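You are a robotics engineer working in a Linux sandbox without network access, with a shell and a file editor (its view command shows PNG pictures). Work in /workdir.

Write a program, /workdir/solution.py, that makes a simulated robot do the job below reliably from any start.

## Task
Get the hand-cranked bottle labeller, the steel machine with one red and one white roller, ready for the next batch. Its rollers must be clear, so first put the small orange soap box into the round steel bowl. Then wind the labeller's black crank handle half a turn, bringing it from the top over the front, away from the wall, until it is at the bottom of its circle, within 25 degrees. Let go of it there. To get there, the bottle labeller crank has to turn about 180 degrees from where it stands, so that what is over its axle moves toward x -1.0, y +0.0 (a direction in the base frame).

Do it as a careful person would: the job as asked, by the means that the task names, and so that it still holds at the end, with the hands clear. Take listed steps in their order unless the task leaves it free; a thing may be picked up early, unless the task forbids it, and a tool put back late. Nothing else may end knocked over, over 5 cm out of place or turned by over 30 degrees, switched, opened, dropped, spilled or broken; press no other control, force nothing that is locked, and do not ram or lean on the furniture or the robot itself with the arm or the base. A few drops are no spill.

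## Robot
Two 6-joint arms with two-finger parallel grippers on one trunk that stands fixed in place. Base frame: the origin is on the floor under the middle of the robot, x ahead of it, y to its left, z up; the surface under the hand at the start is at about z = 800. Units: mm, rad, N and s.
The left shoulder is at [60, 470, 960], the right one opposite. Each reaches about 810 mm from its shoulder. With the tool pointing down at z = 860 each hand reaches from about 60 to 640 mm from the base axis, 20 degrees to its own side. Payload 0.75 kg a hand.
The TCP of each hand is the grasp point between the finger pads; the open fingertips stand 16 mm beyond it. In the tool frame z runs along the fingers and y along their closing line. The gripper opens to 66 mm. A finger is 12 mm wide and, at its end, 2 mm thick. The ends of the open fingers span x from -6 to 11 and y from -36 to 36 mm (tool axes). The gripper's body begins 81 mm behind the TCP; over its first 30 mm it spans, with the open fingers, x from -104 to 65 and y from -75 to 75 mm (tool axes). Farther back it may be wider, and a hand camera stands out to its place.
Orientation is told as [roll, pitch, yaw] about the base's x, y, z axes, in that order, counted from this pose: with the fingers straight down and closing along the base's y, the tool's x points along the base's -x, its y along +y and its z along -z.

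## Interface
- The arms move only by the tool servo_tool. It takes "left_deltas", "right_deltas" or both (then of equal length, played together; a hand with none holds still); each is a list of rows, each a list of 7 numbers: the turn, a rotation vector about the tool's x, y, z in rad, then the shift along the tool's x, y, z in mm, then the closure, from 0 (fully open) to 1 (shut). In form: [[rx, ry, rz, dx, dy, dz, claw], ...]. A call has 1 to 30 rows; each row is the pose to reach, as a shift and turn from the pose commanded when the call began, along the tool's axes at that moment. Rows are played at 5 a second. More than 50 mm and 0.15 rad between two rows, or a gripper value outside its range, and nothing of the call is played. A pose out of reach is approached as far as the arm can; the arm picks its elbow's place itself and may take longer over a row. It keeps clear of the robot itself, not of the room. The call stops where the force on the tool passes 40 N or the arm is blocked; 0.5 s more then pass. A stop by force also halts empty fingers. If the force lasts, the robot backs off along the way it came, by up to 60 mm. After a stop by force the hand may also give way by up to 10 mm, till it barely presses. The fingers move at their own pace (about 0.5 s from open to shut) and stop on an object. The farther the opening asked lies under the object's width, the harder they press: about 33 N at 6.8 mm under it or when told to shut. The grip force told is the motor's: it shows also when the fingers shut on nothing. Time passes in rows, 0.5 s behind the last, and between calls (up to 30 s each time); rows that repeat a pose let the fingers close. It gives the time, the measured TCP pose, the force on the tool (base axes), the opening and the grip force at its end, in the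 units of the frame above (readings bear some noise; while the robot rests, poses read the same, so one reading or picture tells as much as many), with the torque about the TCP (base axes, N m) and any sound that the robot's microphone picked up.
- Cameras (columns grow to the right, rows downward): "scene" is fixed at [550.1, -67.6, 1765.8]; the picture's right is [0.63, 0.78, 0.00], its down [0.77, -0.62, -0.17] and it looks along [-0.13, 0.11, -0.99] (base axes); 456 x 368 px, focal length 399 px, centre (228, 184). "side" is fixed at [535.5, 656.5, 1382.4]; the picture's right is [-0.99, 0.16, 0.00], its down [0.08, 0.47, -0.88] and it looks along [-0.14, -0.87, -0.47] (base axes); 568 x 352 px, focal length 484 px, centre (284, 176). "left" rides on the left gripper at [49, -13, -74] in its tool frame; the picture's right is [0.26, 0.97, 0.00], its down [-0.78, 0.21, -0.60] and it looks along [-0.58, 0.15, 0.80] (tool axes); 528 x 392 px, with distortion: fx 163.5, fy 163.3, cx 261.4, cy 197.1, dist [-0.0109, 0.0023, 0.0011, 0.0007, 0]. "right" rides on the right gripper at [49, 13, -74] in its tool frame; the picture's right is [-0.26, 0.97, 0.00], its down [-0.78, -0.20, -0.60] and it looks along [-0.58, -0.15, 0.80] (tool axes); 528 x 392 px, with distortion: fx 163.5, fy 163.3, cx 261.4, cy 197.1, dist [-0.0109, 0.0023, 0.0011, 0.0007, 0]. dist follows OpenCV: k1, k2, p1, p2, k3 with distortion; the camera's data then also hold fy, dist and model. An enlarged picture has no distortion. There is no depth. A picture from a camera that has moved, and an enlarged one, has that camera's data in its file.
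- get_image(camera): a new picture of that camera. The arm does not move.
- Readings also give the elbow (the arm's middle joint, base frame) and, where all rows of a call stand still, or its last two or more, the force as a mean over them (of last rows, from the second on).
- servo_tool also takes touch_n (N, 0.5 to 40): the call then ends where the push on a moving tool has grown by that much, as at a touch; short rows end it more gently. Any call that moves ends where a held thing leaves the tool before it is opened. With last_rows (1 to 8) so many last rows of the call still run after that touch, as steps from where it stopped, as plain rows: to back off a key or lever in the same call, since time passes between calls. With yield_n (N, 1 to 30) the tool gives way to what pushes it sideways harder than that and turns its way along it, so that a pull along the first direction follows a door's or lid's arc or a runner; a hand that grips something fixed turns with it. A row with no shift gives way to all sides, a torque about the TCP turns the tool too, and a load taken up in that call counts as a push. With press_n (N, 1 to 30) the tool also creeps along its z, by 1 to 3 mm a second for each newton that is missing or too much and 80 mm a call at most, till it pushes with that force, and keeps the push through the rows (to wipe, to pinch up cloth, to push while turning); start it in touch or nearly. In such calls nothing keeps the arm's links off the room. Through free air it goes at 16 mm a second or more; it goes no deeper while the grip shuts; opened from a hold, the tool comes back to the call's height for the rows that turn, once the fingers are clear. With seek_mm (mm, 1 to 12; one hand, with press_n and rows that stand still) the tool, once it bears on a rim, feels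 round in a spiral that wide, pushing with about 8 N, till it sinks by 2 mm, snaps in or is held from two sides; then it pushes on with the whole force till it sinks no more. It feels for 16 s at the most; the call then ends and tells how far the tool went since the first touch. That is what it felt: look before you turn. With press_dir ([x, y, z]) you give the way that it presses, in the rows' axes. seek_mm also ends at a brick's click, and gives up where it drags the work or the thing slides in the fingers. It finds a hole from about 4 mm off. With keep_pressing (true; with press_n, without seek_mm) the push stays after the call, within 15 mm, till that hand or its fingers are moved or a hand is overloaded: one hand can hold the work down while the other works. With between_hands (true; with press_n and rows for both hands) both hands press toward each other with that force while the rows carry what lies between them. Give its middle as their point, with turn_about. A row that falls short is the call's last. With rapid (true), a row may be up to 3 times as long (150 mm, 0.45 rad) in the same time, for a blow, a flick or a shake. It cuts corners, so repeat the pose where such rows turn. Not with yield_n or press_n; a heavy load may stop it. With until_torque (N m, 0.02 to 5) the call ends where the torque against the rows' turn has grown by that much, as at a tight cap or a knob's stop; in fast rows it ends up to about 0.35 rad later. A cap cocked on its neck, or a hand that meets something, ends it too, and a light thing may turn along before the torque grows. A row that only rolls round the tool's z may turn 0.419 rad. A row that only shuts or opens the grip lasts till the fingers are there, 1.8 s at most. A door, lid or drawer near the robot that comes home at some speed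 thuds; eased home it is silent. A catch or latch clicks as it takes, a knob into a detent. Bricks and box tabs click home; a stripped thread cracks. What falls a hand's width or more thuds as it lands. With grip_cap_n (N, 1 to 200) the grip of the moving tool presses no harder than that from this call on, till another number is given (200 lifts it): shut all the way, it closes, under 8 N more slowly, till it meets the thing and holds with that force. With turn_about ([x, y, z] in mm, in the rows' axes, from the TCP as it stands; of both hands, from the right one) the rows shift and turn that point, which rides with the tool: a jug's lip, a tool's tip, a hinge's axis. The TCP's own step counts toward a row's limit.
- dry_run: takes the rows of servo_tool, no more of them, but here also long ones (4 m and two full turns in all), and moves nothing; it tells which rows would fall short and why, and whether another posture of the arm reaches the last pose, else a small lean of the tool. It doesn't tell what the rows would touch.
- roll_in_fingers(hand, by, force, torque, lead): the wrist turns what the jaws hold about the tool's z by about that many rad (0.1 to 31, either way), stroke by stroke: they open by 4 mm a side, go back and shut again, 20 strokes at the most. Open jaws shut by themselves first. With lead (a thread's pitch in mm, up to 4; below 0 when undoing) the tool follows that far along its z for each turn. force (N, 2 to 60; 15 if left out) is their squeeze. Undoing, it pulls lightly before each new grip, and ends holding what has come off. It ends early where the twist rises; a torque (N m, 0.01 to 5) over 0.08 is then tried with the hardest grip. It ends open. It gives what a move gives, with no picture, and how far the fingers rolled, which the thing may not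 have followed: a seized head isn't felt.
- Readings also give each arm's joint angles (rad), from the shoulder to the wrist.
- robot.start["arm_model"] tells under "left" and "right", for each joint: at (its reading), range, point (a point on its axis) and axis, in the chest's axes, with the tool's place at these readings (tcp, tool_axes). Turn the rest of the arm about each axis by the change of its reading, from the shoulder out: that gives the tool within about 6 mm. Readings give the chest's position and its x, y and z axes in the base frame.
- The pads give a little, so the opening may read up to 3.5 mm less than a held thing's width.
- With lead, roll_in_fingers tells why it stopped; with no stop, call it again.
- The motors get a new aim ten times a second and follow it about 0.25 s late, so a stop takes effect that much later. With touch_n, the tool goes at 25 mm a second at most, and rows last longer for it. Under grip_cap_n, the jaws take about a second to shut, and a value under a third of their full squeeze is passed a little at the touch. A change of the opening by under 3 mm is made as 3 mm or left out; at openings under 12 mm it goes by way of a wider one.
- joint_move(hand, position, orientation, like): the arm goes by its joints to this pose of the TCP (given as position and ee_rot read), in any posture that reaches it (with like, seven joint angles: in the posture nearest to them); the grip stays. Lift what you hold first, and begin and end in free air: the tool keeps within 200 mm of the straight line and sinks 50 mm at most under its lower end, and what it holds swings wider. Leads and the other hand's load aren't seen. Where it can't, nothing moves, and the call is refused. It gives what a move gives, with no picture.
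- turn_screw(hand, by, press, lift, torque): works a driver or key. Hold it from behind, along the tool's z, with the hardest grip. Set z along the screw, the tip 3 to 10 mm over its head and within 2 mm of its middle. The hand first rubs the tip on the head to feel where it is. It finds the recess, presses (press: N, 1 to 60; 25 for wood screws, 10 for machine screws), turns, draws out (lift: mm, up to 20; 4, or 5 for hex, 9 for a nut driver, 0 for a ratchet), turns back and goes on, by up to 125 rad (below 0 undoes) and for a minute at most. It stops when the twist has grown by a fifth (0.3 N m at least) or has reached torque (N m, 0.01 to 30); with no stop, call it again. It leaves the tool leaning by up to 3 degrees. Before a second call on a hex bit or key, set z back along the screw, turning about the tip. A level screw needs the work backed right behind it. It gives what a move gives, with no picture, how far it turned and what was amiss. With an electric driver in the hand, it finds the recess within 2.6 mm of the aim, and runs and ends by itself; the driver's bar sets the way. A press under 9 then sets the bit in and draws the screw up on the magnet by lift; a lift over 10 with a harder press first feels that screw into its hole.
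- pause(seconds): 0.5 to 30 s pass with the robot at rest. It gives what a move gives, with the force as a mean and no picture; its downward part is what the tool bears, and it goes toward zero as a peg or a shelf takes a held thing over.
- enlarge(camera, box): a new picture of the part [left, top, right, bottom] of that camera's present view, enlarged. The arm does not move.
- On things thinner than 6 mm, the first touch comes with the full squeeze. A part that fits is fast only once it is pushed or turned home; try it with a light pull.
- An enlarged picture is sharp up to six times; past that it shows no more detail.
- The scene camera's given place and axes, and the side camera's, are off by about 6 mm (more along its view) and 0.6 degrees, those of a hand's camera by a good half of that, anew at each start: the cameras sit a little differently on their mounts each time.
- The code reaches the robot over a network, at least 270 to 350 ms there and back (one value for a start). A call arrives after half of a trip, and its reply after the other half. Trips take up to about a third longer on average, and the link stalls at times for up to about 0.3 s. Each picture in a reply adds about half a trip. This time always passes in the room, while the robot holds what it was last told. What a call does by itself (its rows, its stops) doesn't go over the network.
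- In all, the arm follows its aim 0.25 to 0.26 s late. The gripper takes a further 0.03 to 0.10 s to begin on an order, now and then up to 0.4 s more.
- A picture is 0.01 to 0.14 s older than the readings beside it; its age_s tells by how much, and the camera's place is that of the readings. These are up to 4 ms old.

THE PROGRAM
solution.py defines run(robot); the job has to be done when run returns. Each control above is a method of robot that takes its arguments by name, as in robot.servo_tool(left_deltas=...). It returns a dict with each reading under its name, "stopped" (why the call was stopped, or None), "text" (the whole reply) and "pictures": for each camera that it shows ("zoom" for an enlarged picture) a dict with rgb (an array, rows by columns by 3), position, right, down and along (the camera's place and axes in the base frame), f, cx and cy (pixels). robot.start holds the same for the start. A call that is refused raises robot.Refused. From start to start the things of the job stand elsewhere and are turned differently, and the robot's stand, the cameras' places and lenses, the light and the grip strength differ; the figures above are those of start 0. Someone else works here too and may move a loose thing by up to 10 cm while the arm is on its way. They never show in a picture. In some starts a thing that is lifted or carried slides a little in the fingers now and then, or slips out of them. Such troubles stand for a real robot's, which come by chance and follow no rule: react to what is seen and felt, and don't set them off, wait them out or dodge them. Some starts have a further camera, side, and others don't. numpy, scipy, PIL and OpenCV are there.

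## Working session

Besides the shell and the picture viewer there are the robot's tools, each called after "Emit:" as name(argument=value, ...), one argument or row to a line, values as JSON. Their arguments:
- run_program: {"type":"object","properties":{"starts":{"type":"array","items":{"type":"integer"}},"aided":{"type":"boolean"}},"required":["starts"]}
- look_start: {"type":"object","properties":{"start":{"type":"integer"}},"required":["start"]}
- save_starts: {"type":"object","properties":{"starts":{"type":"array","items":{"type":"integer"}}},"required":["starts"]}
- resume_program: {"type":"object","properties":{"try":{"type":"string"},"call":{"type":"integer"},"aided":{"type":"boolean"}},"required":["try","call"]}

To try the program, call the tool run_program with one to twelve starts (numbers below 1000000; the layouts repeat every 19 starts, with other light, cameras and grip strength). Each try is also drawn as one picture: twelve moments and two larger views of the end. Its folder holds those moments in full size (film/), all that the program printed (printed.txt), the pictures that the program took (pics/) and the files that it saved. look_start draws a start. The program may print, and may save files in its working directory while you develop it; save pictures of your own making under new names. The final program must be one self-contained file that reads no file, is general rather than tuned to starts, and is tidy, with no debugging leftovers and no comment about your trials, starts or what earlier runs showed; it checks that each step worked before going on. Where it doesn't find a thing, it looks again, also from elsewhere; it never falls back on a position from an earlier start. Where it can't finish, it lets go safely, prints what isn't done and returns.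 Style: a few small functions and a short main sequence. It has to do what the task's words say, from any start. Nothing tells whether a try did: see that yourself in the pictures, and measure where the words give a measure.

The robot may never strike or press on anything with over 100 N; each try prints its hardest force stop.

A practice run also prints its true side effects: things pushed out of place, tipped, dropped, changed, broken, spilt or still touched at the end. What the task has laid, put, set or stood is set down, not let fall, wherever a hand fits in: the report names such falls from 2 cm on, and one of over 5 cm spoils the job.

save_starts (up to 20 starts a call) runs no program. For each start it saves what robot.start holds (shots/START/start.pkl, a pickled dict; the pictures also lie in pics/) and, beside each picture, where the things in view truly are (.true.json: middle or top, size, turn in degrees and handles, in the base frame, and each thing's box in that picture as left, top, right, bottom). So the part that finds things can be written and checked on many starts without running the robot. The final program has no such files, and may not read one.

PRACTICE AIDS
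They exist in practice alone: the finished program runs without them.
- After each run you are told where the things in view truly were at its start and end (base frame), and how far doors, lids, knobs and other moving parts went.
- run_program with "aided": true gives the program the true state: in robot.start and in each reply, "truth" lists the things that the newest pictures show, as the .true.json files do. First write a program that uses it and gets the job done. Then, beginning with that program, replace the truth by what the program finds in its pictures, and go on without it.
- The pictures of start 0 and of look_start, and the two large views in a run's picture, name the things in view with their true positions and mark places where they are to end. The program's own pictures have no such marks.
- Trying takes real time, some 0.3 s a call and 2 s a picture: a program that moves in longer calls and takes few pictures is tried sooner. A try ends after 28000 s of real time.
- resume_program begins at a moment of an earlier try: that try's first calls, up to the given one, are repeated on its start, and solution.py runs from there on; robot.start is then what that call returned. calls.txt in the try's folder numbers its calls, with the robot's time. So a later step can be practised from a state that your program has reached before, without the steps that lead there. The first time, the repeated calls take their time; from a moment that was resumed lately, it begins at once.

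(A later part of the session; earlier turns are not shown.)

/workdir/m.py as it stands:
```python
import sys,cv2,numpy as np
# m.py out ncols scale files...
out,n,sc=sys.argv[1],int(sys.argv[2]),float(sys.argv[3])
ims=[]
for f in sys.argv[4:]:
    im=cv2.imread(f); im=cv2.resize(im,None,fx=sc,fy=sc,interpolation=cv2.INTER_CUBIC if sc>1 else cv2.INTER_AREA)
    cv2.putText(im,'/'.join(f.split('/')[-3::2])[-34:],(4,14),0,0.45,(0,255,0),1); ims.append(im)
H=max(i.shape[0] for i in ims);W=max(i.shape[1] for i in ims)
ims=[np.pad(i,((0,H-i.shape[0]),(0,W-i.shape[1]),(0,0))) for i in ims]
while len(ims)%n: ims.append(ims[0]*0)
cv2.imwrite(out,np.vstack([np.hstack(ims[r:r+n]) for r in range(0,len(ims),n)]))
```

View /workdir/v/a.png

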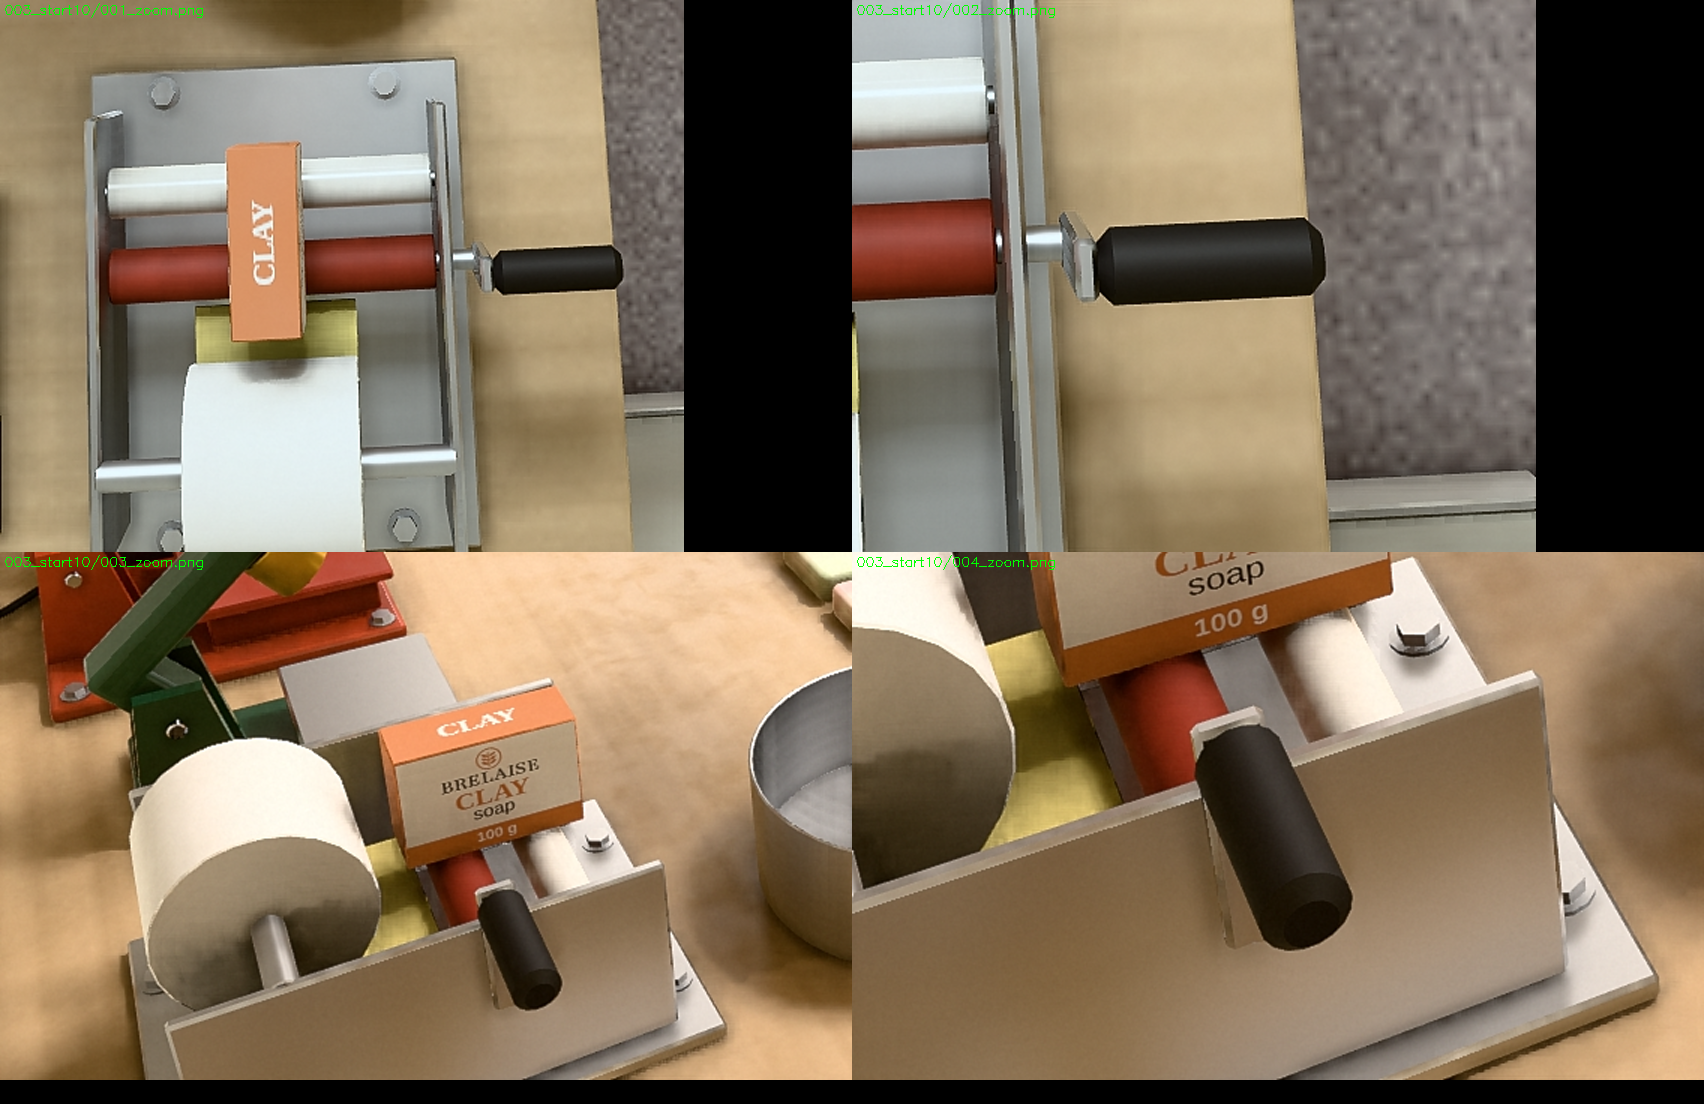

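```bash
cd /workdir; cat > kin.py <<'E'
import numpy as np,pickle
from scipy.spatial.transform import Rotation as Rot
from scipy.optimize import least_squares
S=pickle.load(open('/workdir/shots/0/start.pkl','rb'))
AM=S['arm_model']; CH=np.array([0,0,960.])
def fk(h,q,pts=False):
    m=AM[h];R=np.eye(3);t=np.zeros(3);P=[]
    for i in range(7):
        a=np.array(m['axis'][i]);p=np.array(m['point'][i])
        P.append(R@p+t+CH)
        if i==2: continue
        r=Rot.from_rotvec(a/np.linalg.norm(a)*(q[i]-m['at'][i])).as_matrix()
        t=t+R@(p-r@p);R=R@r
    out=(R@np.array(m['tcp'])+t+CH,R@np.array(m['tool_axes']).T)
    return out+(np.array(P),) if pts else out
def ik(h,p,R,q0=None):
    m=AM[h];q0=np.array(m['at'] if q0 is None else q0);idx=[0,1,3,4,5,6]
    lo,hi=np.array(m['range'])[idx].T
    def f(x):
        q=q0.copy();q[idx]=x;pp,RR=fk(h,q)
        return np.r_[pp-p,200*Rot.from_matrix(RR@R.T).as_rotvec()]
    r=least_squares(f,np.clip(q0[idx],lo+1e-3,hi-1e-3),bounds=(lo,hi))
    q=q0.copy();q[idx]=r.x
    return q,np.linalg.norm(r.fun)
def frame(z,y):
    z=np.array(z,float);z/=np.linalg.norm(z);y=np.array(y,float);y-=z*(y@z);y/=np.linalg.norm(y)
    return np.c_[np.cross(y,z),y,z]
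if __name__=='__main__':
    np.set_printoptions(precision=2,suppress=True,linewidth=150)
    for e in (0.035,0.1,0.2,0.3,0.4,0.5,0.6,0.8):
        q=np.array(AM['left']['at']);q[3]=e;p,R,P=fk('left',q,True);print(e,np.linalg.norm(P[5]-P[1]),np.linalg.norm(p-P[5]))
    for t in (45,50,55,60,70):
        t_=np.radians(t);R=frame([np.sin(t_),0,-np.cos(t_)],[0,1,0])
        q,e=ik('right',np.array([657,-80,934]),R);print('box',t,q,round(e,1),fk('right',q,True)[2][3])
    for a in (25,35,45,55):
      for p in (15,25,35):
        a_,p_=np.radians([a,p]);z=np.array([np.cos(p_)*np.cos(a_),-np.cos(p_)*np.sin(a_),-np.sin(p_)])
        for sg in (1,):
            R=frame(z,sg*np.cross(z,[0,1,0]))
            s=''
            for th in (0,90,180):
                th=np.radians(th);q,e=ik('left',np.array([698-53*np.sin(th),68,875+53*np.cos(th)]),R);s+=f' {q[[0,1,3,4,5,6]]} {e:.0f}'
            print(a,p,R[:,0],s)
E
python3 kin.py
python3 - <<'E'
import pickle,numpy as np
Z=[r['pictures']['zoom'] for r in pickle.load(open('/workdir/runs/003_start10/zooms.pkl','rb'))]
def bp(p,u,v,z):
    d=p['along']+p['right']*(u-p['cx'])/p['f']+p['down']*(v-p['cy'])/p['f']
    return (p['position']+d*(z-p['position'][2])/d[2]).round(1)
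p=Z[0]
for n,u,v,z in [('box',226,146,946),('box',299,143,946),('box',231,342,948),('box',301,339,948),('red l',110,277,875),('red r',436,261,875),('red t',350,238,875),('red b',350,292,875),('white t',350,157,875),('white b',350,205,875),('h in',492,272,928),('h out',623,267,928),('plate front r',438,100,895),('plate front l',90,120,895),('base',92,73,808),('base',456,58,808),('edge',600,50,800),('edge',630,500,800),('roll',190,366,900),('roll',358,362,900),('axle',420,461,890)]:
    print(n,bp(p,u/1.5,v/1.5,z))
E
```

```text
0.035 603.8754416565181 199.71394543196033
0.1 605.1397045492326 199.7139454319603
0.2 605.836592415521 199.7139454319603
0.3 605.0193464433297 199.7139454319602
0.4 602.6900098996741 199.71394543196018
0.5 598.8544065766692 199.71394543196038
0.6 593.5221262817058 199.71394543196018
0.8 578.424571428191 199.71394543196035
box 45 [ 0.71  1.19  0.    0.2  -0.52  1.15  0.77] 3.7 [ 288.42 -274.78 1017.28]
box 50 [ 0.72  1.06  0.    0.48 -0.65  0.98  0.92] 0.0 [ 278.7  -277.8  1053.79]
box 55 [ 0.73  1.    0.    0.66 -0.81  0.86  1.08] 0.0 [ 271.15 -279.89 1073.32]
box 60 [ 0.74  0.96  0.    0.77 -0.98  0.78  1.25] 0.0 [ 266.17 -280.27 1082.74]
box 70 [ 0.76  0.94  0.    0.92 -1.37  0.72  1.62] 0.0 [ 261.12 -278.25 1087.86]
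25 15 [ 0.39  0.91 -0.12]  [ 0.61  0.97  0.95 -2.01  0.18  0.61] 0 [ 0.66  0.91  1.26 -2.54  0.4   1.19] 0 [ 0.61  1.18  0.89 -2.53  0.29  1.14] 0
25 25 [ 0.34  0.92 -0.18]  [ 0.6   0.98  0.81 -0.6   0.27 -0.72] 0 [ 0.66  0.88  1.19 -1.85  0.21  0.57] 0 [ 0.6   1.16  0.81 -1.32  0.16  0.01] 0
25 35 [ 0.27  0.94 -0.21]  [ 0.6   1.08  0.52 -0.23  0.61 -1.02] 0 [ 0.65  0.89  1.06 -0.65  0.3  -0.56] 0 [ 0.6   1.21  0.61 -0.35  0.39 -0.89] 0
35 15 [ 0.53  0.83 -0.17]  [ 0.55  0.96  0.96 -0.61 -0.11 -0.8 ] 0 [ 0.6   0.9   1.29 -0.03 -0.35 -1.37] 0 [ 0.55  1.18  0.91 -0.25 -0.26 -1.17] 0
35 25 [ 0.45  0.85 -0.26]  [ 0.55  0.97  0.83  0.27  0.22 -1.57] 0 [ 0.6   0.87  1.22 -0.13 -0.08 -1.16] 0 [ 0.55  1.16  0.83 -1.99 -0.06  0.68] 0
35 35 [ 0.36  0.88 -0.31]  [ 0.55  1.06  0.55  0.09  0.58 -1.3 ] 0 [ 0.6   0.88  1.08  0.04  0.22 -1.24] 0 [ 0.55  1.2   0.64  0.15  0.35 -1.36] 0
45 15 [ 0.64  0.73 -0.24]  [ 0.49  0.99  0.91 -1.4  -0.29 -0.  ] 0 [ 0.53  0.91  1.26 -0.65 -0.41 -0.78] 0 [ 0.49  1.2   0.85 -0.97 -0.35 -0.46] 0
45 25 [ 0.53  0.77 -0.35]  [ 0.49  1.    0.77  0.82  0.36 -2.08] 0 [ 0.54  0.89  1.19 -1.34 -0.23  0.05] 0 [ 0.49  1.19  0.77 -1.84 -0.27  0.55] 0
45 35 [ 0.41  0.82 -0.41]  [ 0.5   1.12  0.44  0.37  0.68 -1.51] 0 [ 0.55  0.9   1.06  0.68  0.31 -1.85] 0 [ 0.5   1.22  0.59  0.55  0.45 -1.72] 2
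55 15 [ 0.72  0.61 -0.33]  [ 0.43  1.06  0.77 -1.66 -0.51  0.3 ] 0 [ 0.48  0.95  1.18 -1.09 -0.53 -0.32] 0 [ 0.44  1.22  0.79 -1.32 -0.5  -0.08] 8
55 25 [ 0.58  0.67 -0.47]  [ 0.44  1.09  0.6   0.93  0.59 -2.11] 0 [ 0.49  0.92  1.11 -1.62 -0.43  0.38] 0 [ 0.45  1.22  0.68 -1.88 -0.47  0.65] 5
55 35 [ 0.43  0.74 -0.52]  [ 0.46  1.22  0.24  0.54  0.85 -1.56] 5 [ 0.5   0.94  0.98  0.89  0.49 -1.99] 0 [ 0.46  1.22  0.59  0.79  0.56 -1.88] 11
box [ 624.8 -108.9  946. ]
box [625.  -75.1 946. ]
box [ 710.8 -109.   948. ]
box [711.  -77.4 948. ]
red l [ 689.1 -174.8  875. ]
red r [689.1 -12.9 875. ]
red t [676.1 -55.1 875. ]
red b [701.8 -56.2 875. ]
white t [636.9 -53.4 875. ]
white b [660.2 -54.4 875. ]
h in [688.7  11.6 928. ]
h out [689.3  72.8 928. ]
plate front r [610.4  -8.4 895. ]
plate front l [ 612.  -180.2  895. ]
base [ 590.2 -193.6  808. ]
base [591.5   5.3 808. ]
edge [590.9  85.3 800. ]
edge [823.8  84.6 800. ]
roll [ 728.6 -133.4  900. ]
roll [730.5 -53.2 900. ]
axle [778.6 -25.7 890. ]
```

```bash
cd /workdir; cat > base.py <<'E'
import numpy as np, pickle, time, cv2
from scipy.spatial.transform import Rotation as Rot
np.set_printoptions(precision=2,suppress=True,linewidth=170)
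DOWN=np.diag([-1.,1.,-1.])
def proj(p,X):
    d=np.asarray(X,float)-p['position']; z=d@p['along']
    return np.stack([p['cx']+p['f']*(d@p['right'])/z,p['cy']+p['f']*(d@p['down'])/z],-1)
def frame(z,y):
    z=np.array(z,float);z/=np.linalg.norm(z);y=np.array(y,float);y-=z*(y@z);y/=np.linalg.norm(y)
    return np.c_[np.cross(y,z),y,z]
class Arm:
    def __init__(s,robot,side):
        s.robot,s.side,s.claw=robot,side,0.;s.read(robot.start)
    def read(s,r):
        s.r=r;s.p=np.array(r[s.side+'_position']);s.R=Rot.from_euler('xyz',r[s.side+'_ee_rot']).as_matrix()@DOWN
        s.w=r[s.side+'_width'];s.F=np.array(r[s.side+'_force']);s.q=np.array(r[s.side+'_joint angles'])
    def log(s,tag=''):
        print(tag,s.side,'t',s.r['t'],'p',s.p,'z',s.R[:,2],'y',s.R[:,1],'F',s.F,'w',s.w,s.r[s.side+'_finger_force'],'q',s.q[[0,1,3,4,5,6]],s.r['stopped'])
        extra=[l for l in s.r['text'].split('\n') if not l.startswith(('left_','right_','chest','t:',"left joints","right joints"))]
        if extra: print('    ',extra)
    def play(s,poses,**kw):
        rows=[list(Rot.from_matrix(s.R.T@R).as_rotvec())+list(s.R.T@(p-s.p))+[s.claw] for p,R in poses]
        s.read(s.robot.servo_tool(**{s.side+'_deltas':[[float(v) for v in r] for r in rows]},**kw))
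        return s.r['stopped']
    def go(s,p,R=None,step=25,turn=0.1,**kw):
        p=np.array(p,float);R=s.R if R is None else R
        for _ in range(4):
            w=Rot.from_matrix(s.R.T@R).as_rotvec()
            n=int(max(1,np.ceil(np.linalg.norm(p-s.p)/step),np.ceil(np.linalg.norm(w)/turn)))
            st=s.play([(s.p+(p-s.p)*k/n,s.R@Rot.from_rotvec(w*k/n).as_matrix()) for k in range(1,min(n,30)+1)],**kw)
            if st or n<=30: break
        print('   err',s.p-p,np.degrees(Rot.from_matrix(s.R@R.T).as_rotvec()))
        return st
    def grip(s,claw,n=1,**kw):
        s.claw=claw;return s.play([(s.p,s.R)]*n,**kw)
def zoom(robot,cam,X,rad,pic=None):
    p=pic or robot.start['pictures'][cam]
    u=proj(p,X); k=rad*p['f']/np.linalg.norm(X-p['position']);h,w=p['rgb'].shape[:2]
    box=[int(max(0,u[0]-k*w/h)),int(max(0,u[1]-k)),int(min(w,u[0]+k*w/h)),int(min(h,u[1]+k))]
    return robot.enlarge(camera=cam,box=box)['pictures']['zoom']
E
cat base.py > solution.py; cat >> solution.py <<'E'
def run(robot):
    a=Arm(robot,'right');a.log()
    out=[]
    for p,R in (([520,-200,1000],DOWN),([600,-200,1050],frame([1,0,0],[0,1,0])),([600,-200,1050],frame([1,0,0],[0,0,-1]))):
        a.go(p,R);a.log();a.go(p,R);a.log()
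        c=a.p-70*a.R[:,2]
        for cl in (0,1):
            a.grip(cl);a.log()
            out.append((a.p,a.R,zoom(robot,'scene',c,130),zoom(robot,'side',c,130),robot.get_image(camera='right')['pictures']['right']))
        a.grip(0)
    pickle.dump(out,open('out.pkl','wb'))
E
```

```text
(no output)
```

Emit:
run_program(
  starts=[10],
)

```text
start 10: the program ran to its end; ended at 35 s after 33 calls; force stops 0; side effects: none; picture: runs/004_start10/film.png
truly, at the start (base frame, mm): picked soap box middle [678.0, -80.0, 917.0], turned 180.0 degrees; steel wash bowl middle [458.0, -51.0, 838.0], turned -100.0 degrees; bottle labeller crank middle [698.0, -51.0, 886.0], turned to 0.0 degrees (shut 0.0, open 360.0); unstamped soap bar middle [360.0, -276.0, 812.0], turned -90.0 degrees; unstamped soap bar middle [360.0, -361.0, 812.0], turned -90.0 degrees; unstamped soap bar middle [360.0, -446.0, 812.0], turned -90.0 degrees; bottle labeller idle roller middle [658.0, -80.0, 875.0], turned to 9.6 degrees (shut 0.0, open 360.0); soap stamping press handle middle [731.0, -300.0, 973.0], turned to -0.0 degrees (shut 0.0, open 40.0)
truly, at the end (base frame, mm): picked soap box middle [678.0, -80.0, 917.0], turned 180.0 degrees; steel wash bowl middle [458.0, -51.0, 838.0], turned -100.0 degrees; bottle labeller crank middle [698.0, -51.0, 886.0], turned to 0.0 degrees (shut 0.0, open 360.0); soap stamping press handle middle [731.0, -300.0, 973.0], turned to -0.0 degrees (shut 0.0, open 40.0); bottle labeller idle roller middle [658.0, -80.0, 875.0], turned to 9.6 degrees (shut 0.0, open 360.0); unstamped soap bar middle [360.0, -276.0, 812.0], turned -90.0 degrees; coaster heat press handle middle [742.0, -510.0, 959.0], turned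 to -0.0 degrees (shut 0.0, open 40.0); unstamped soap bar middle [360.0, -361.0, 812.0], turned -90.0 degrees; unstamped soap bar middle [360.0, -446.0, 812.0], turned -90.0 degrees
truly, parts that move: bottle labeller crank turns from 0 (shut) to 360 (open) degrees: 0 at the start, 0 to 0 on the way, 0 at the end; bottle labeller idle roller turns from 0 (shut) to 360 (open) degrees: 9.6 at the start, 9.6 to 9.6 on the way, 9.6 at the end; soap stamping press handle turns from 0 (shut) to 40 (open) degrees: -0 at the start, -0 to -0 on the way, -0 at the end; coaster heat press handle turns from 0 (shut) to 40 (open) degrees: -0 at the start, -0 to -0 on the way, -0 at the end
 right t 0.0 p [ 314.3 -163.4 1061.4] z [-0.01 -0.01 -1.  ] y [-0.    1.   -0.01] F [0.3 0.8 0.6] w 65.9 0.0 q [0.88 0.14 1.39 0.   1.62 0.88] None
   err [-1.6  1.5  1.2] [ 0.17  0.23 -0.  ]
 right t 2.6 p [ 518.4 -198.5 1001.2] z [-0.  0. -1.] y [0. 1. 0.] F [-10.1  -5.7  -1. ] w 65.9 0.1 q [0.53 0.69 0.72 0.01 1.73 0.53] None
   err [0.5 0.9 1.2] [ 0.4  -0.23  0.  ]
 right t 3.7 p [ 520.5 -199.1 1001.2] z [ 0.    0.01 -1.  ] y [-0.    1.    0.01] F [4.  3.  5.4] w 65.9 0.1 q [0.53 0.69 0.72 0.01 1.72 0.53] None
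 right t 4.7 p [ 520.5 -199.2 1000.9] z [ 0.    0.01 -1.  ] y [-0.    1.    0.01] F [3.1 2.8 4.1] w 65.9 0.0 q [0.53 0.69 0.72 0.01 1.72 0.53] None
 right t 7.7 p [ 521.2 -199.2 1000.2] z [ 0.    0.01 -1.  ] y [0.   1.   0.01] F [1.3 2.6 5.2] w 0.0 15.3 q [0.53 0.69 0.72 0.01 1.72 0.53] None
   err [-0.3  0.3  5.7] [0.22 0.03 0.06]
 right t 14.9 p [ 599.7 -199.7 1055.7] z [ 1.  0. -0.] y [-0.  1.  0.] F [2.3 2.4 6.2] w 65.9 0.1 q [ 0.67  0.42  1.69 -2.15  0.83  2.34] None
   err [0.5 0.7 0.1] [ 0.22 -0.03  0.34]
 right t 16.0 p [ 600.5 -199.3 1050.1] z [1.   0.01 0.  ] y [-0.01  1.    0.  ] F [1.7 2.3 4.9] w 65.9 0.0 q [ 0.67  0.43  1.7  -2.16  0.84  2.36] None
 right t 17.1 p [ 600.5 -199.5 1049.6] z [1. 0. 0.] y [-0.  1.  0.] F [1.2 1.4 5.4] w 65.9 0.1 q [ 0.67  0.43  1.7  -2.16  0.84  2.36] None
 right t 20.1 p [ 600.4 -201.  1047.4] z [1. 0. 0.] y [-0.  1.  0.] F [2.7 4.  2. ] w 0.0 16.7 q [ 0.67  0.43  1.7  -2.16  0.84  2.36] None
   err [-0.1 -2.3 -4.5] [-0.23  0.39 -0.5 ]
 right t 27.2 p [ 599.9 -202.3 1045.5] z [ 1.   -0.01 -0.01] y [-0.01 -0.   -1.  ] F [-5.7 -4.6  0.8] w 65.9 0.1 q [ 0.67  0.43  1.7  -2.15  0.85  0.78] None
   err [ 0.4 -1.6 -3. ] [-0.51  0.22 -0.39]
 right t 28.3 p [ 600.4 -201.6 1047. ] z [ 1.   -0.01 -0.  ] y [-0.   -0.01 -1.  ] F [-9.2 -7.1 -0.7] w 65.9 0.0 q [ 0.67  0.43  1.7  -2.15  0.85  0.77] None
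 right t 29.3 p [ 600.6 -201.2 1047.4] z [ 1.   -0.01 -0.  ] y [-0.   -0.01 -1.  ] F [-9.2 -6.4 -0.2] w 65.9 0.1 q [ 0.67  0.43  1.69 -2.15  0.85  0.77] None
 right t 32.3 p [ 600.6 -199.7 1048.2] z [ 1. -0. -0.] y [-0. -0. -1.] F [-7.1 -7.   1.3] w 0.0 16.3 q [ 0.67  0.43  1.69 -2.15  0.84  0.78] None
```

```bash
cd /workdir; ls runs/004_start10/pics | grep png; python3 m.py v/a.png 3 1.1 $(ls runs/004_start10/pics/*.png | tail -18 | sed -n '1,3p;4,6p;10,12p;13,15p')
```

```text
000_left.png
000_right.png
000_scene.png
000_side.png
004_zoom.png
006_zoom.png
007_right.png
009_zoom.png
010_zoom.png
011_right.png
018_zoom.png
019_zoom.png
020_right.png
022_zoom.png
023_zoom.png
024_right.png
031_zoom.png
032_zoom.png
033_right.png
036_zoom.png
037_zoom.png
038_right.png
```

View /workdir/v/a.png

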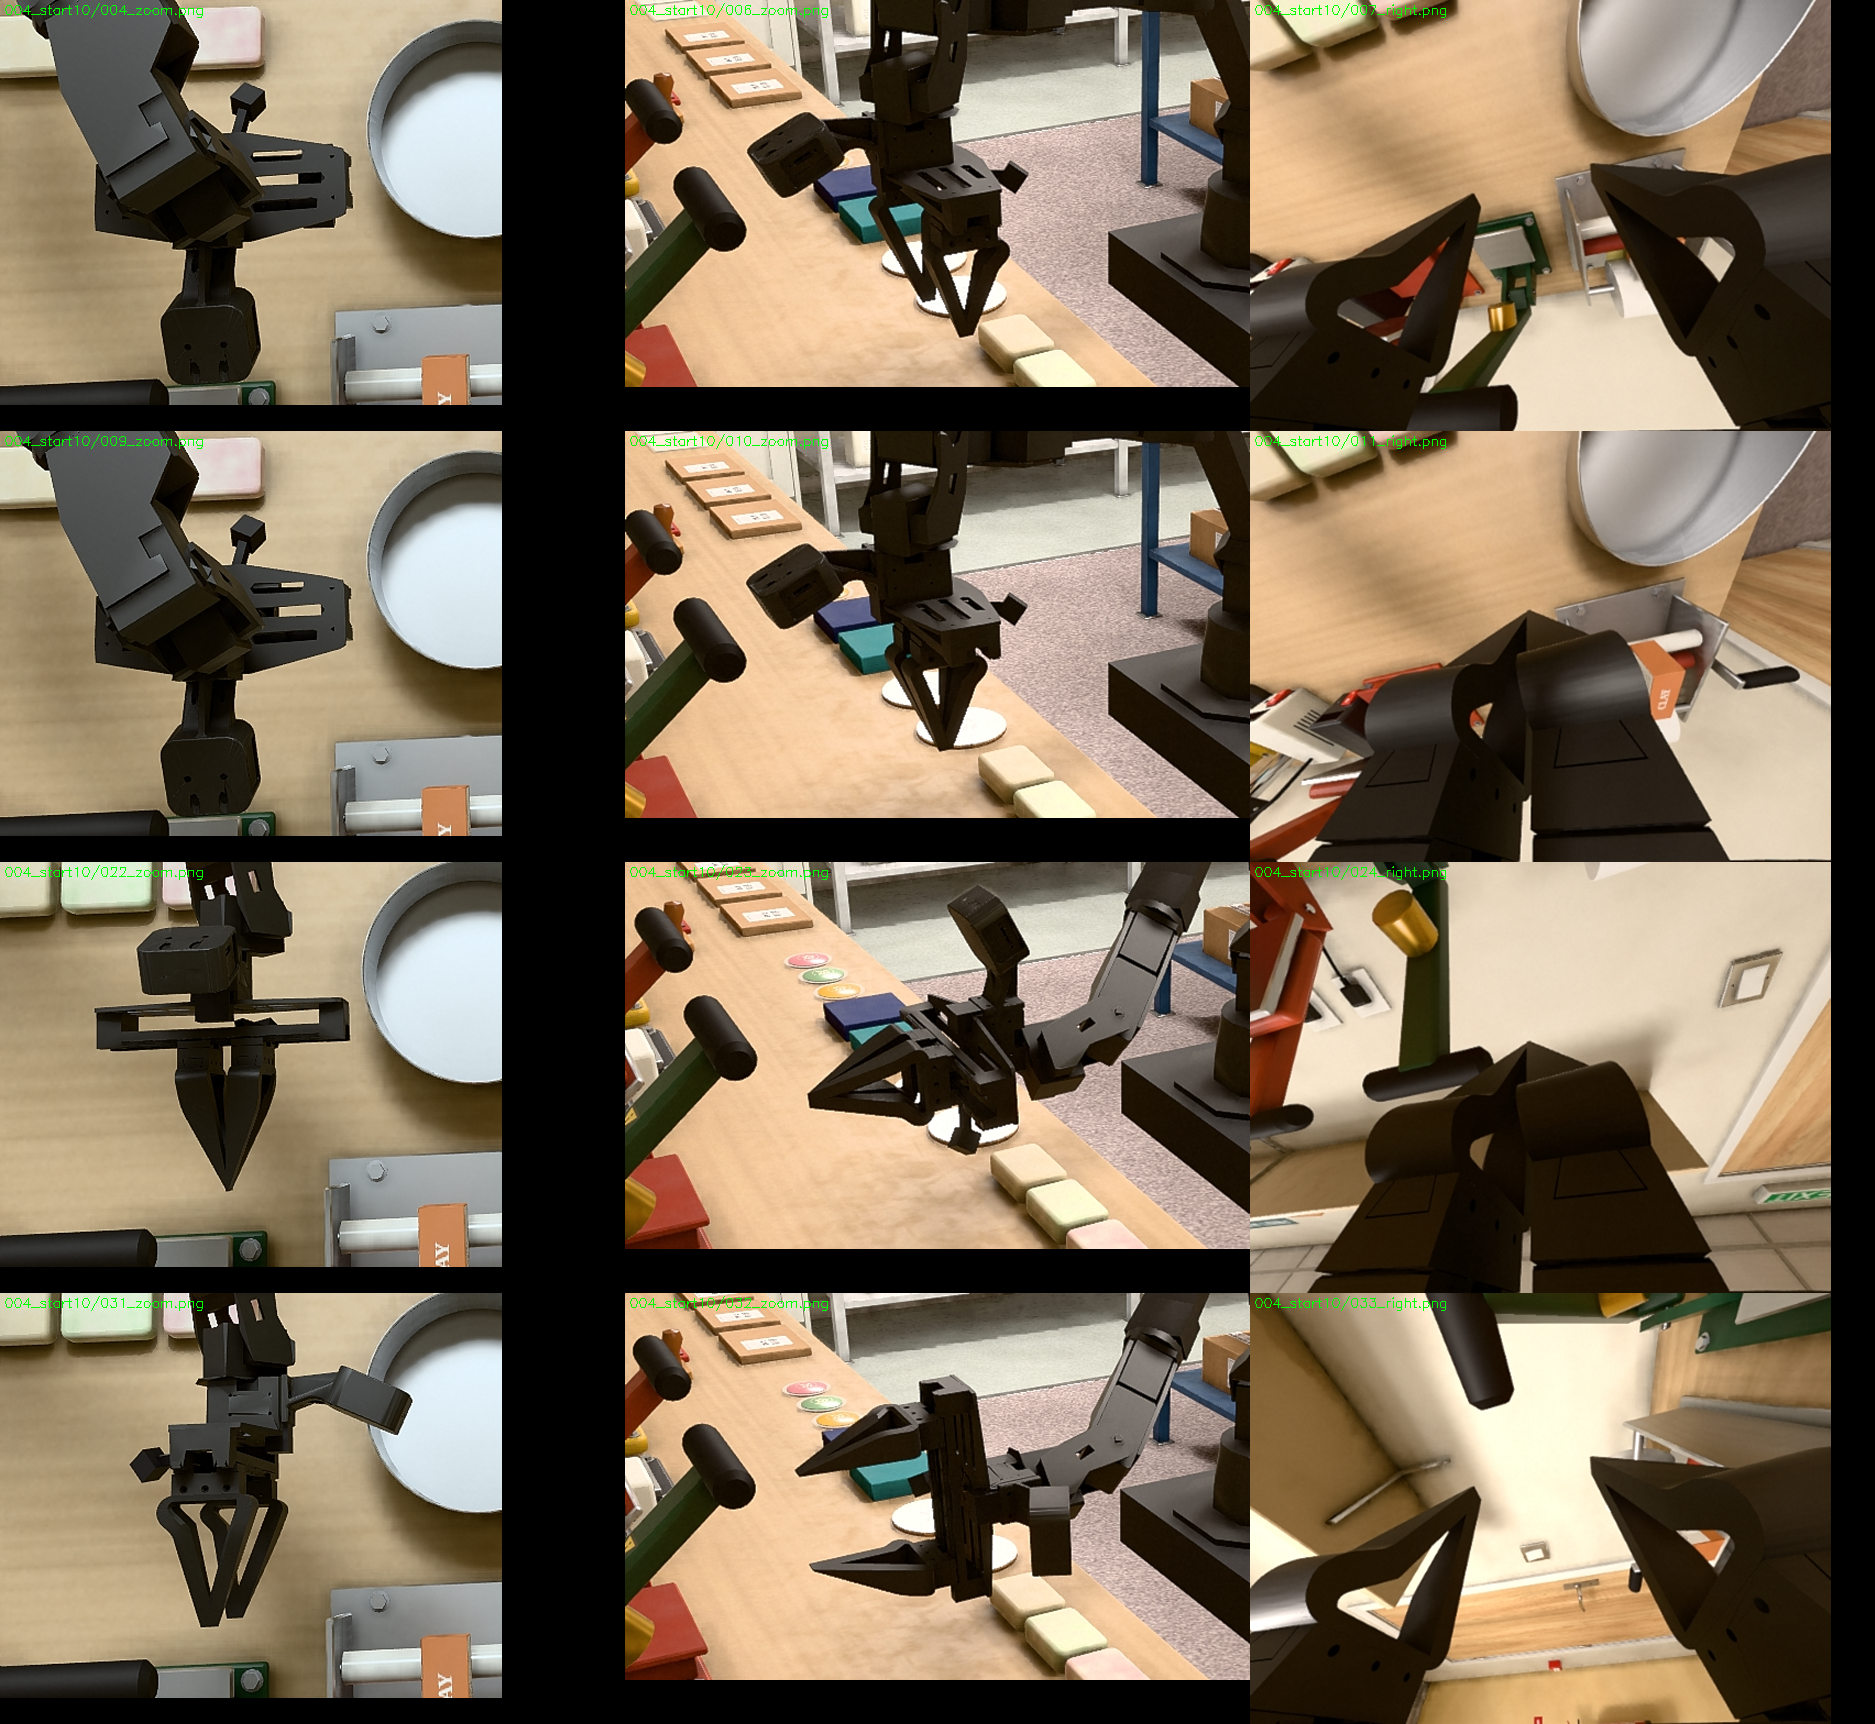

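```bash
cd /workdir; cat base.py > solution.py; cat >> solution.py <<'E'
def tilt(t,az=0):
    t,az=np.radians([t,az]);return frame([np.sin(t)*np.cos(az),np.sin(t)*np.sin(az),-np.cos(t)],[-np.sin(az),np.cos(az),0])
def run(robot):
    T={t['name']:t for t in robot.start['truth']}
    box=np.array(T['picked soap box']['centre']);bowl=np.array(T['steel wash bowl']['centre']);H=np.array(T['bottle labeller crank']['handles'][0])
    out=[]
    def snap(a,tag,side=None):
        r=robot.get_image(camera=a.side);out.append((tag,a.side,a.p,a.R,a.w,r['pictures'][a.side],r['truth']));a.log(tag)
        print('     ',[(t['name'][-8:],t['centre'],t.get('now',t.get('tilt'))) for t in r['truth'] if t['name'] in('picked soap box','bottle labeller crank','steel wash bowl')])
        if side is not None: zoom(robot,'side',side,110)
    a=Arm(robot,'right')
    R=tilt(56);g=box+[-24,0,20]
    for back in (110,60):
        a.go(g-back*R[:,2],R);a.go(g-back*R[:,2],R);snap(a,'pre%d'%back)
    a.go(g,R,step=10);a.go(g,R);snap(a,'at',g)
    a.grip(1,grip_cap_n=15);snap(a,'shut')
    a.go(g+[-15,0,40],R,step=10);snap(a,'lift',g)
    d=bowl[:2]-[60,-470];az=np.degrees(np.arctan2(d[1],d[0]));d=np.r_[d/np.linalg.norm(d),0]
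    R=tilt(33,az);p=np.r_[bowl[:2],0]+d*5
    a.go(p+[0,0,970],R,step=15);a.go(p+[0,0,970],R);snap(a,'over',p+[0,0,900])
    a.go(p+[0,0,890],R,step=10);snap(a,'low')
    for z in (880,870,862):
        a.go(p+[0,0,z],R,step=4);snap(a,'z%d'%z,p+[0,0,870])
    a.grip(0.35);snap(a,'loose');a.grip(0.1);snap(a,'open')
    a.go(a.p+[-20,-20,110],step=15);snap(a,'up',p+[0,0,870])
    a.go([330,-220,1080],DOWN)
    a=Arm(robot,'left')
    A,P=np.radians([45,30]);z=np.array([np.cos(P)*np.cos(A),-np.cos(P)*np.sin(A),-np.sin(P)])
    R=frame(z,-np.cross(z,[0,1,0]))
    g=H+[0,10,0]-4*z
    a.go(g-110*z+[0,0,30],R);a.log()
    for back in (110,60):
        a.go(g-back*z,R);a.go(g-back*z,R);snap(a,'pre%d'%back)
    a.go(g,R,step=10);a.go(g,R);snap(a,'at',g)
    a.grip(1,grip_cap_n=15);snap(a,'shut')
    for t0 in range(0,180,30):
        th=np.radians(np.arange(t0+5,t0+31,5))
        st=a.play([(g+[-53*np.sin(t),0,53*(np.cos(t)-1)],R) for t in th]);snap(a,'th%d'%(t0+30),a.p)
        if st:break
    a.grip(0.5);snap(a,'open')
    a.go(a.p-70*z,step=10);snap(a,'back',a.p+50*z)
    pickle.dump(out,open('out.pkl','wb'))
E
```

```text
(no output)
```

Emit:
run_program(
  starts=[0],
  aided=true,
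)

```text
start 0: the program ran to its end; ended at 77 s after 62 calls; force stops 1, the hardest at 40 N; side effects: none; picture: runs/005_start0/film.png
truly, at the start (base frame, mm): picked soap box middle [678.0, -80.0, 917.0], turned 180.0 degrees; steel wash bowl middle [411.0, 0.0, 838.0], turned 119.0 degrees; bottle labeller crank middle [698.0, -51.0, 886.0], turned to 0.0 degrees (shut 0.0, open 360.0); unstamped soap bar middle [399.0, -210.0, 812.0], turned -90.0 degrees; unstamped soap bar middle [399.0, -295.0, 812.0], turned -90.0 degrees; unstamped soap bar middle [399.0, -380.0, 812.0], turned -90.0 degrees
truly, at the end (base frame, mm): picked soap box middle [428.0, 16.0, 839.0], turned -130.0 degrees; steel wash bowl middle [411.0, 0.0, 838.0], turned 119.0 degrees; bottle labeller crank middle [687.0, -51.0, 876.0], turned to 83.0 degrees (shut 0.0, open 360.0); bottle labeller idle roller middle [658.0, -80.0, 875.0], turned to 49.2 degrees (shut 0.0, open 360.0); unstamped soap bar middle [399.0, -210.0, 812.0], turned -90.0 degrees; unstamped soap bar middle [399.0, -295.0, 812.0], turned -90.0 degrees; unstamped soap bar middle [399.0, -380.0, 812.0], turned -90.0 degrees; coaster blank middle [399.0, -520.0, 803.0], turned -90.0 degrees; soap stamping press handle middle [731.0, -300.0, 973.0], turned to -0.0 degrees (shut 0.0, open 40.0)
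truly, parts that move: bottle labeller crank turns from 0 (shut) to 360 (open) degrees: 0 at the start, 0 to 83 on the way, 83 at the end; bottle labeller idle roller turns from 0 (shut) to 360 (open) degrees: 9.6 at the start, 9.6 to 49.2 on the way, 49.2 at the end; soap stamping press handle turns from 0 (shut) to 40 (open) degrees: -0 at the start, -0 to -0 on the way, -0 at the end; coaster heat press handle turns from 0 (shut) to 40 (open) degrees: -0 at the start, -0 to -0 on the way, -0 at the end; room light switch rocker turns from -7 (shut) to 7 (open) degrees: 7 at the start, 7 to 7 on the way, 7 at the end
-0.5 ] y [-0.63  0.01 -0.77] F [-19.1   6.6   2.1] w 66.0 0.1 q [0.47 0.74 1.1  0.81 0.39 1.09] None
      [('soap box', [428.0, 16.0, 839.0], 0), ('ash bowl', [411.0, 0.0, 838.0], 0), ('er crank', [698.0, -51.0, 886.0], 0.0)]
   err [ 2.05  2.65 -0.3 ] [-0.14  0.36 -0.07]
   err [ 0.75 -0.85  0.4 ] [-0.03 -0.01 -0.24]
at left t 59.7 p [696.3  68.6 930.4] z [ 0.61 -0.62 -0.5 ] y [-0.63  0.   -0.77] F [-6.5  4.2  2.6] w 66.0 0.1 q [0.5  1.02 0.67 0.56 0.49 1.38] None
      [('soap box', [428.0, 16.0, 839.0], 0), ('ash bowl', [411.0, 0.0, 838.0], 0), ('er crank', [698.0, -51.0, 886.0], 0.0)]
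shut left t 64.3 p [696.   68.3 927.7] z [ 0.61 -0.61 -0.5 ] y [-0.63  0.   -0.77] F [2.3 0.3 2.5] w 16.5 13.2 q [0.5  1.02 0.67 0.55 0.48 1.39] None
      [('soap box', [428.0, 16.0, 839.0], 0), ('ash bowl', [411.0, 0.0, 838.0], 0), ('er crank', [696.0, -51.0, 886.0], 8.9)]
th30 left t 66.8 p [670.6  69.7 912.5] z [ 0.62 -0.61 -0.5 ] y [-0.63 -0.   -0.77] F [ 24.4 -11.5  -0.2] w 16.0 16.8 q [0.52 0.91 0.94 0.73 0.34 1.2 ] None
      [('soap box', [428.0, 16.0, 839.0], 0), ('ash bowl', [411.0, 0.0, 838.0], 0), ('er crank', [691.0, -51.0, 883.0], 42.6)]
th60 left t 70.2 p [651.9  71.5 891.1] z [ 0.61 -0.61 -0.51] y [-0.64 -0.   -0.77] F [ 5.7 -4.4 -0.2] w 17.0 17.3 q [0.53 0.87 1.09 0.94 0.27 0.99] stopped in row 6 (left hand): the force on the tool passed its limit at 40 N (the readings are from after the stop); the commanded pose is now the measured one
     ['stops so far: 1, the hardest at 40 N', 'stopped in row 6 (left hand): the force on the tool passed its limit at 40 N (the readings are from after the stop); the commanded pose is now the measured one']
      [('soap box', [428.0, 16.0, 839.0], 0), ('ash bowl', [411.0, 0.0, 838.0], 0), ('er crank', [688.0, -51.0, 878.0], 72.9)]
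open left t 72.4 p [651.5  71.9 890.3] z [ 0.61 -0.6  -0.52] y [-0.65 -0.   -0.76] F [-4.9  2.1  1.8] w 33.0 0.2 q [0.53 0.87 1.09 0.92 0.27 1.01] None
     ['stops so far: 1, the hardest at 40 N']
      [('soap box', [428.0, 16.0, 839.0], 0), ('ash bowl', [411.0, 0.0, 838.0], 0), ('er crank', [688.0, -51.0, 878.0], 72.9)]
   err [ -0.63  -2.47 -13.8 ] [ 0.3   0.98 -0.43]
back left t 75.5 p [608.  112.3 911.5] z [ 0.6  -0.6  -0.53] y [-0.66  0.01 -0.75] F [15.7 -8.7 -8.2] w 33.0 0.1 q [0.51 0.65 1.44 1.32 0.25 0.59] None
     ['stops so far: 1, the hardest at 40 N']
      [('soap box', [428.0, 16.0, 839.0], 0), ('ash bowl', [411.0, 0.0, 838.0], 0), ('er crank', [687.0, -51.0, 876.0], 83.0)]
```

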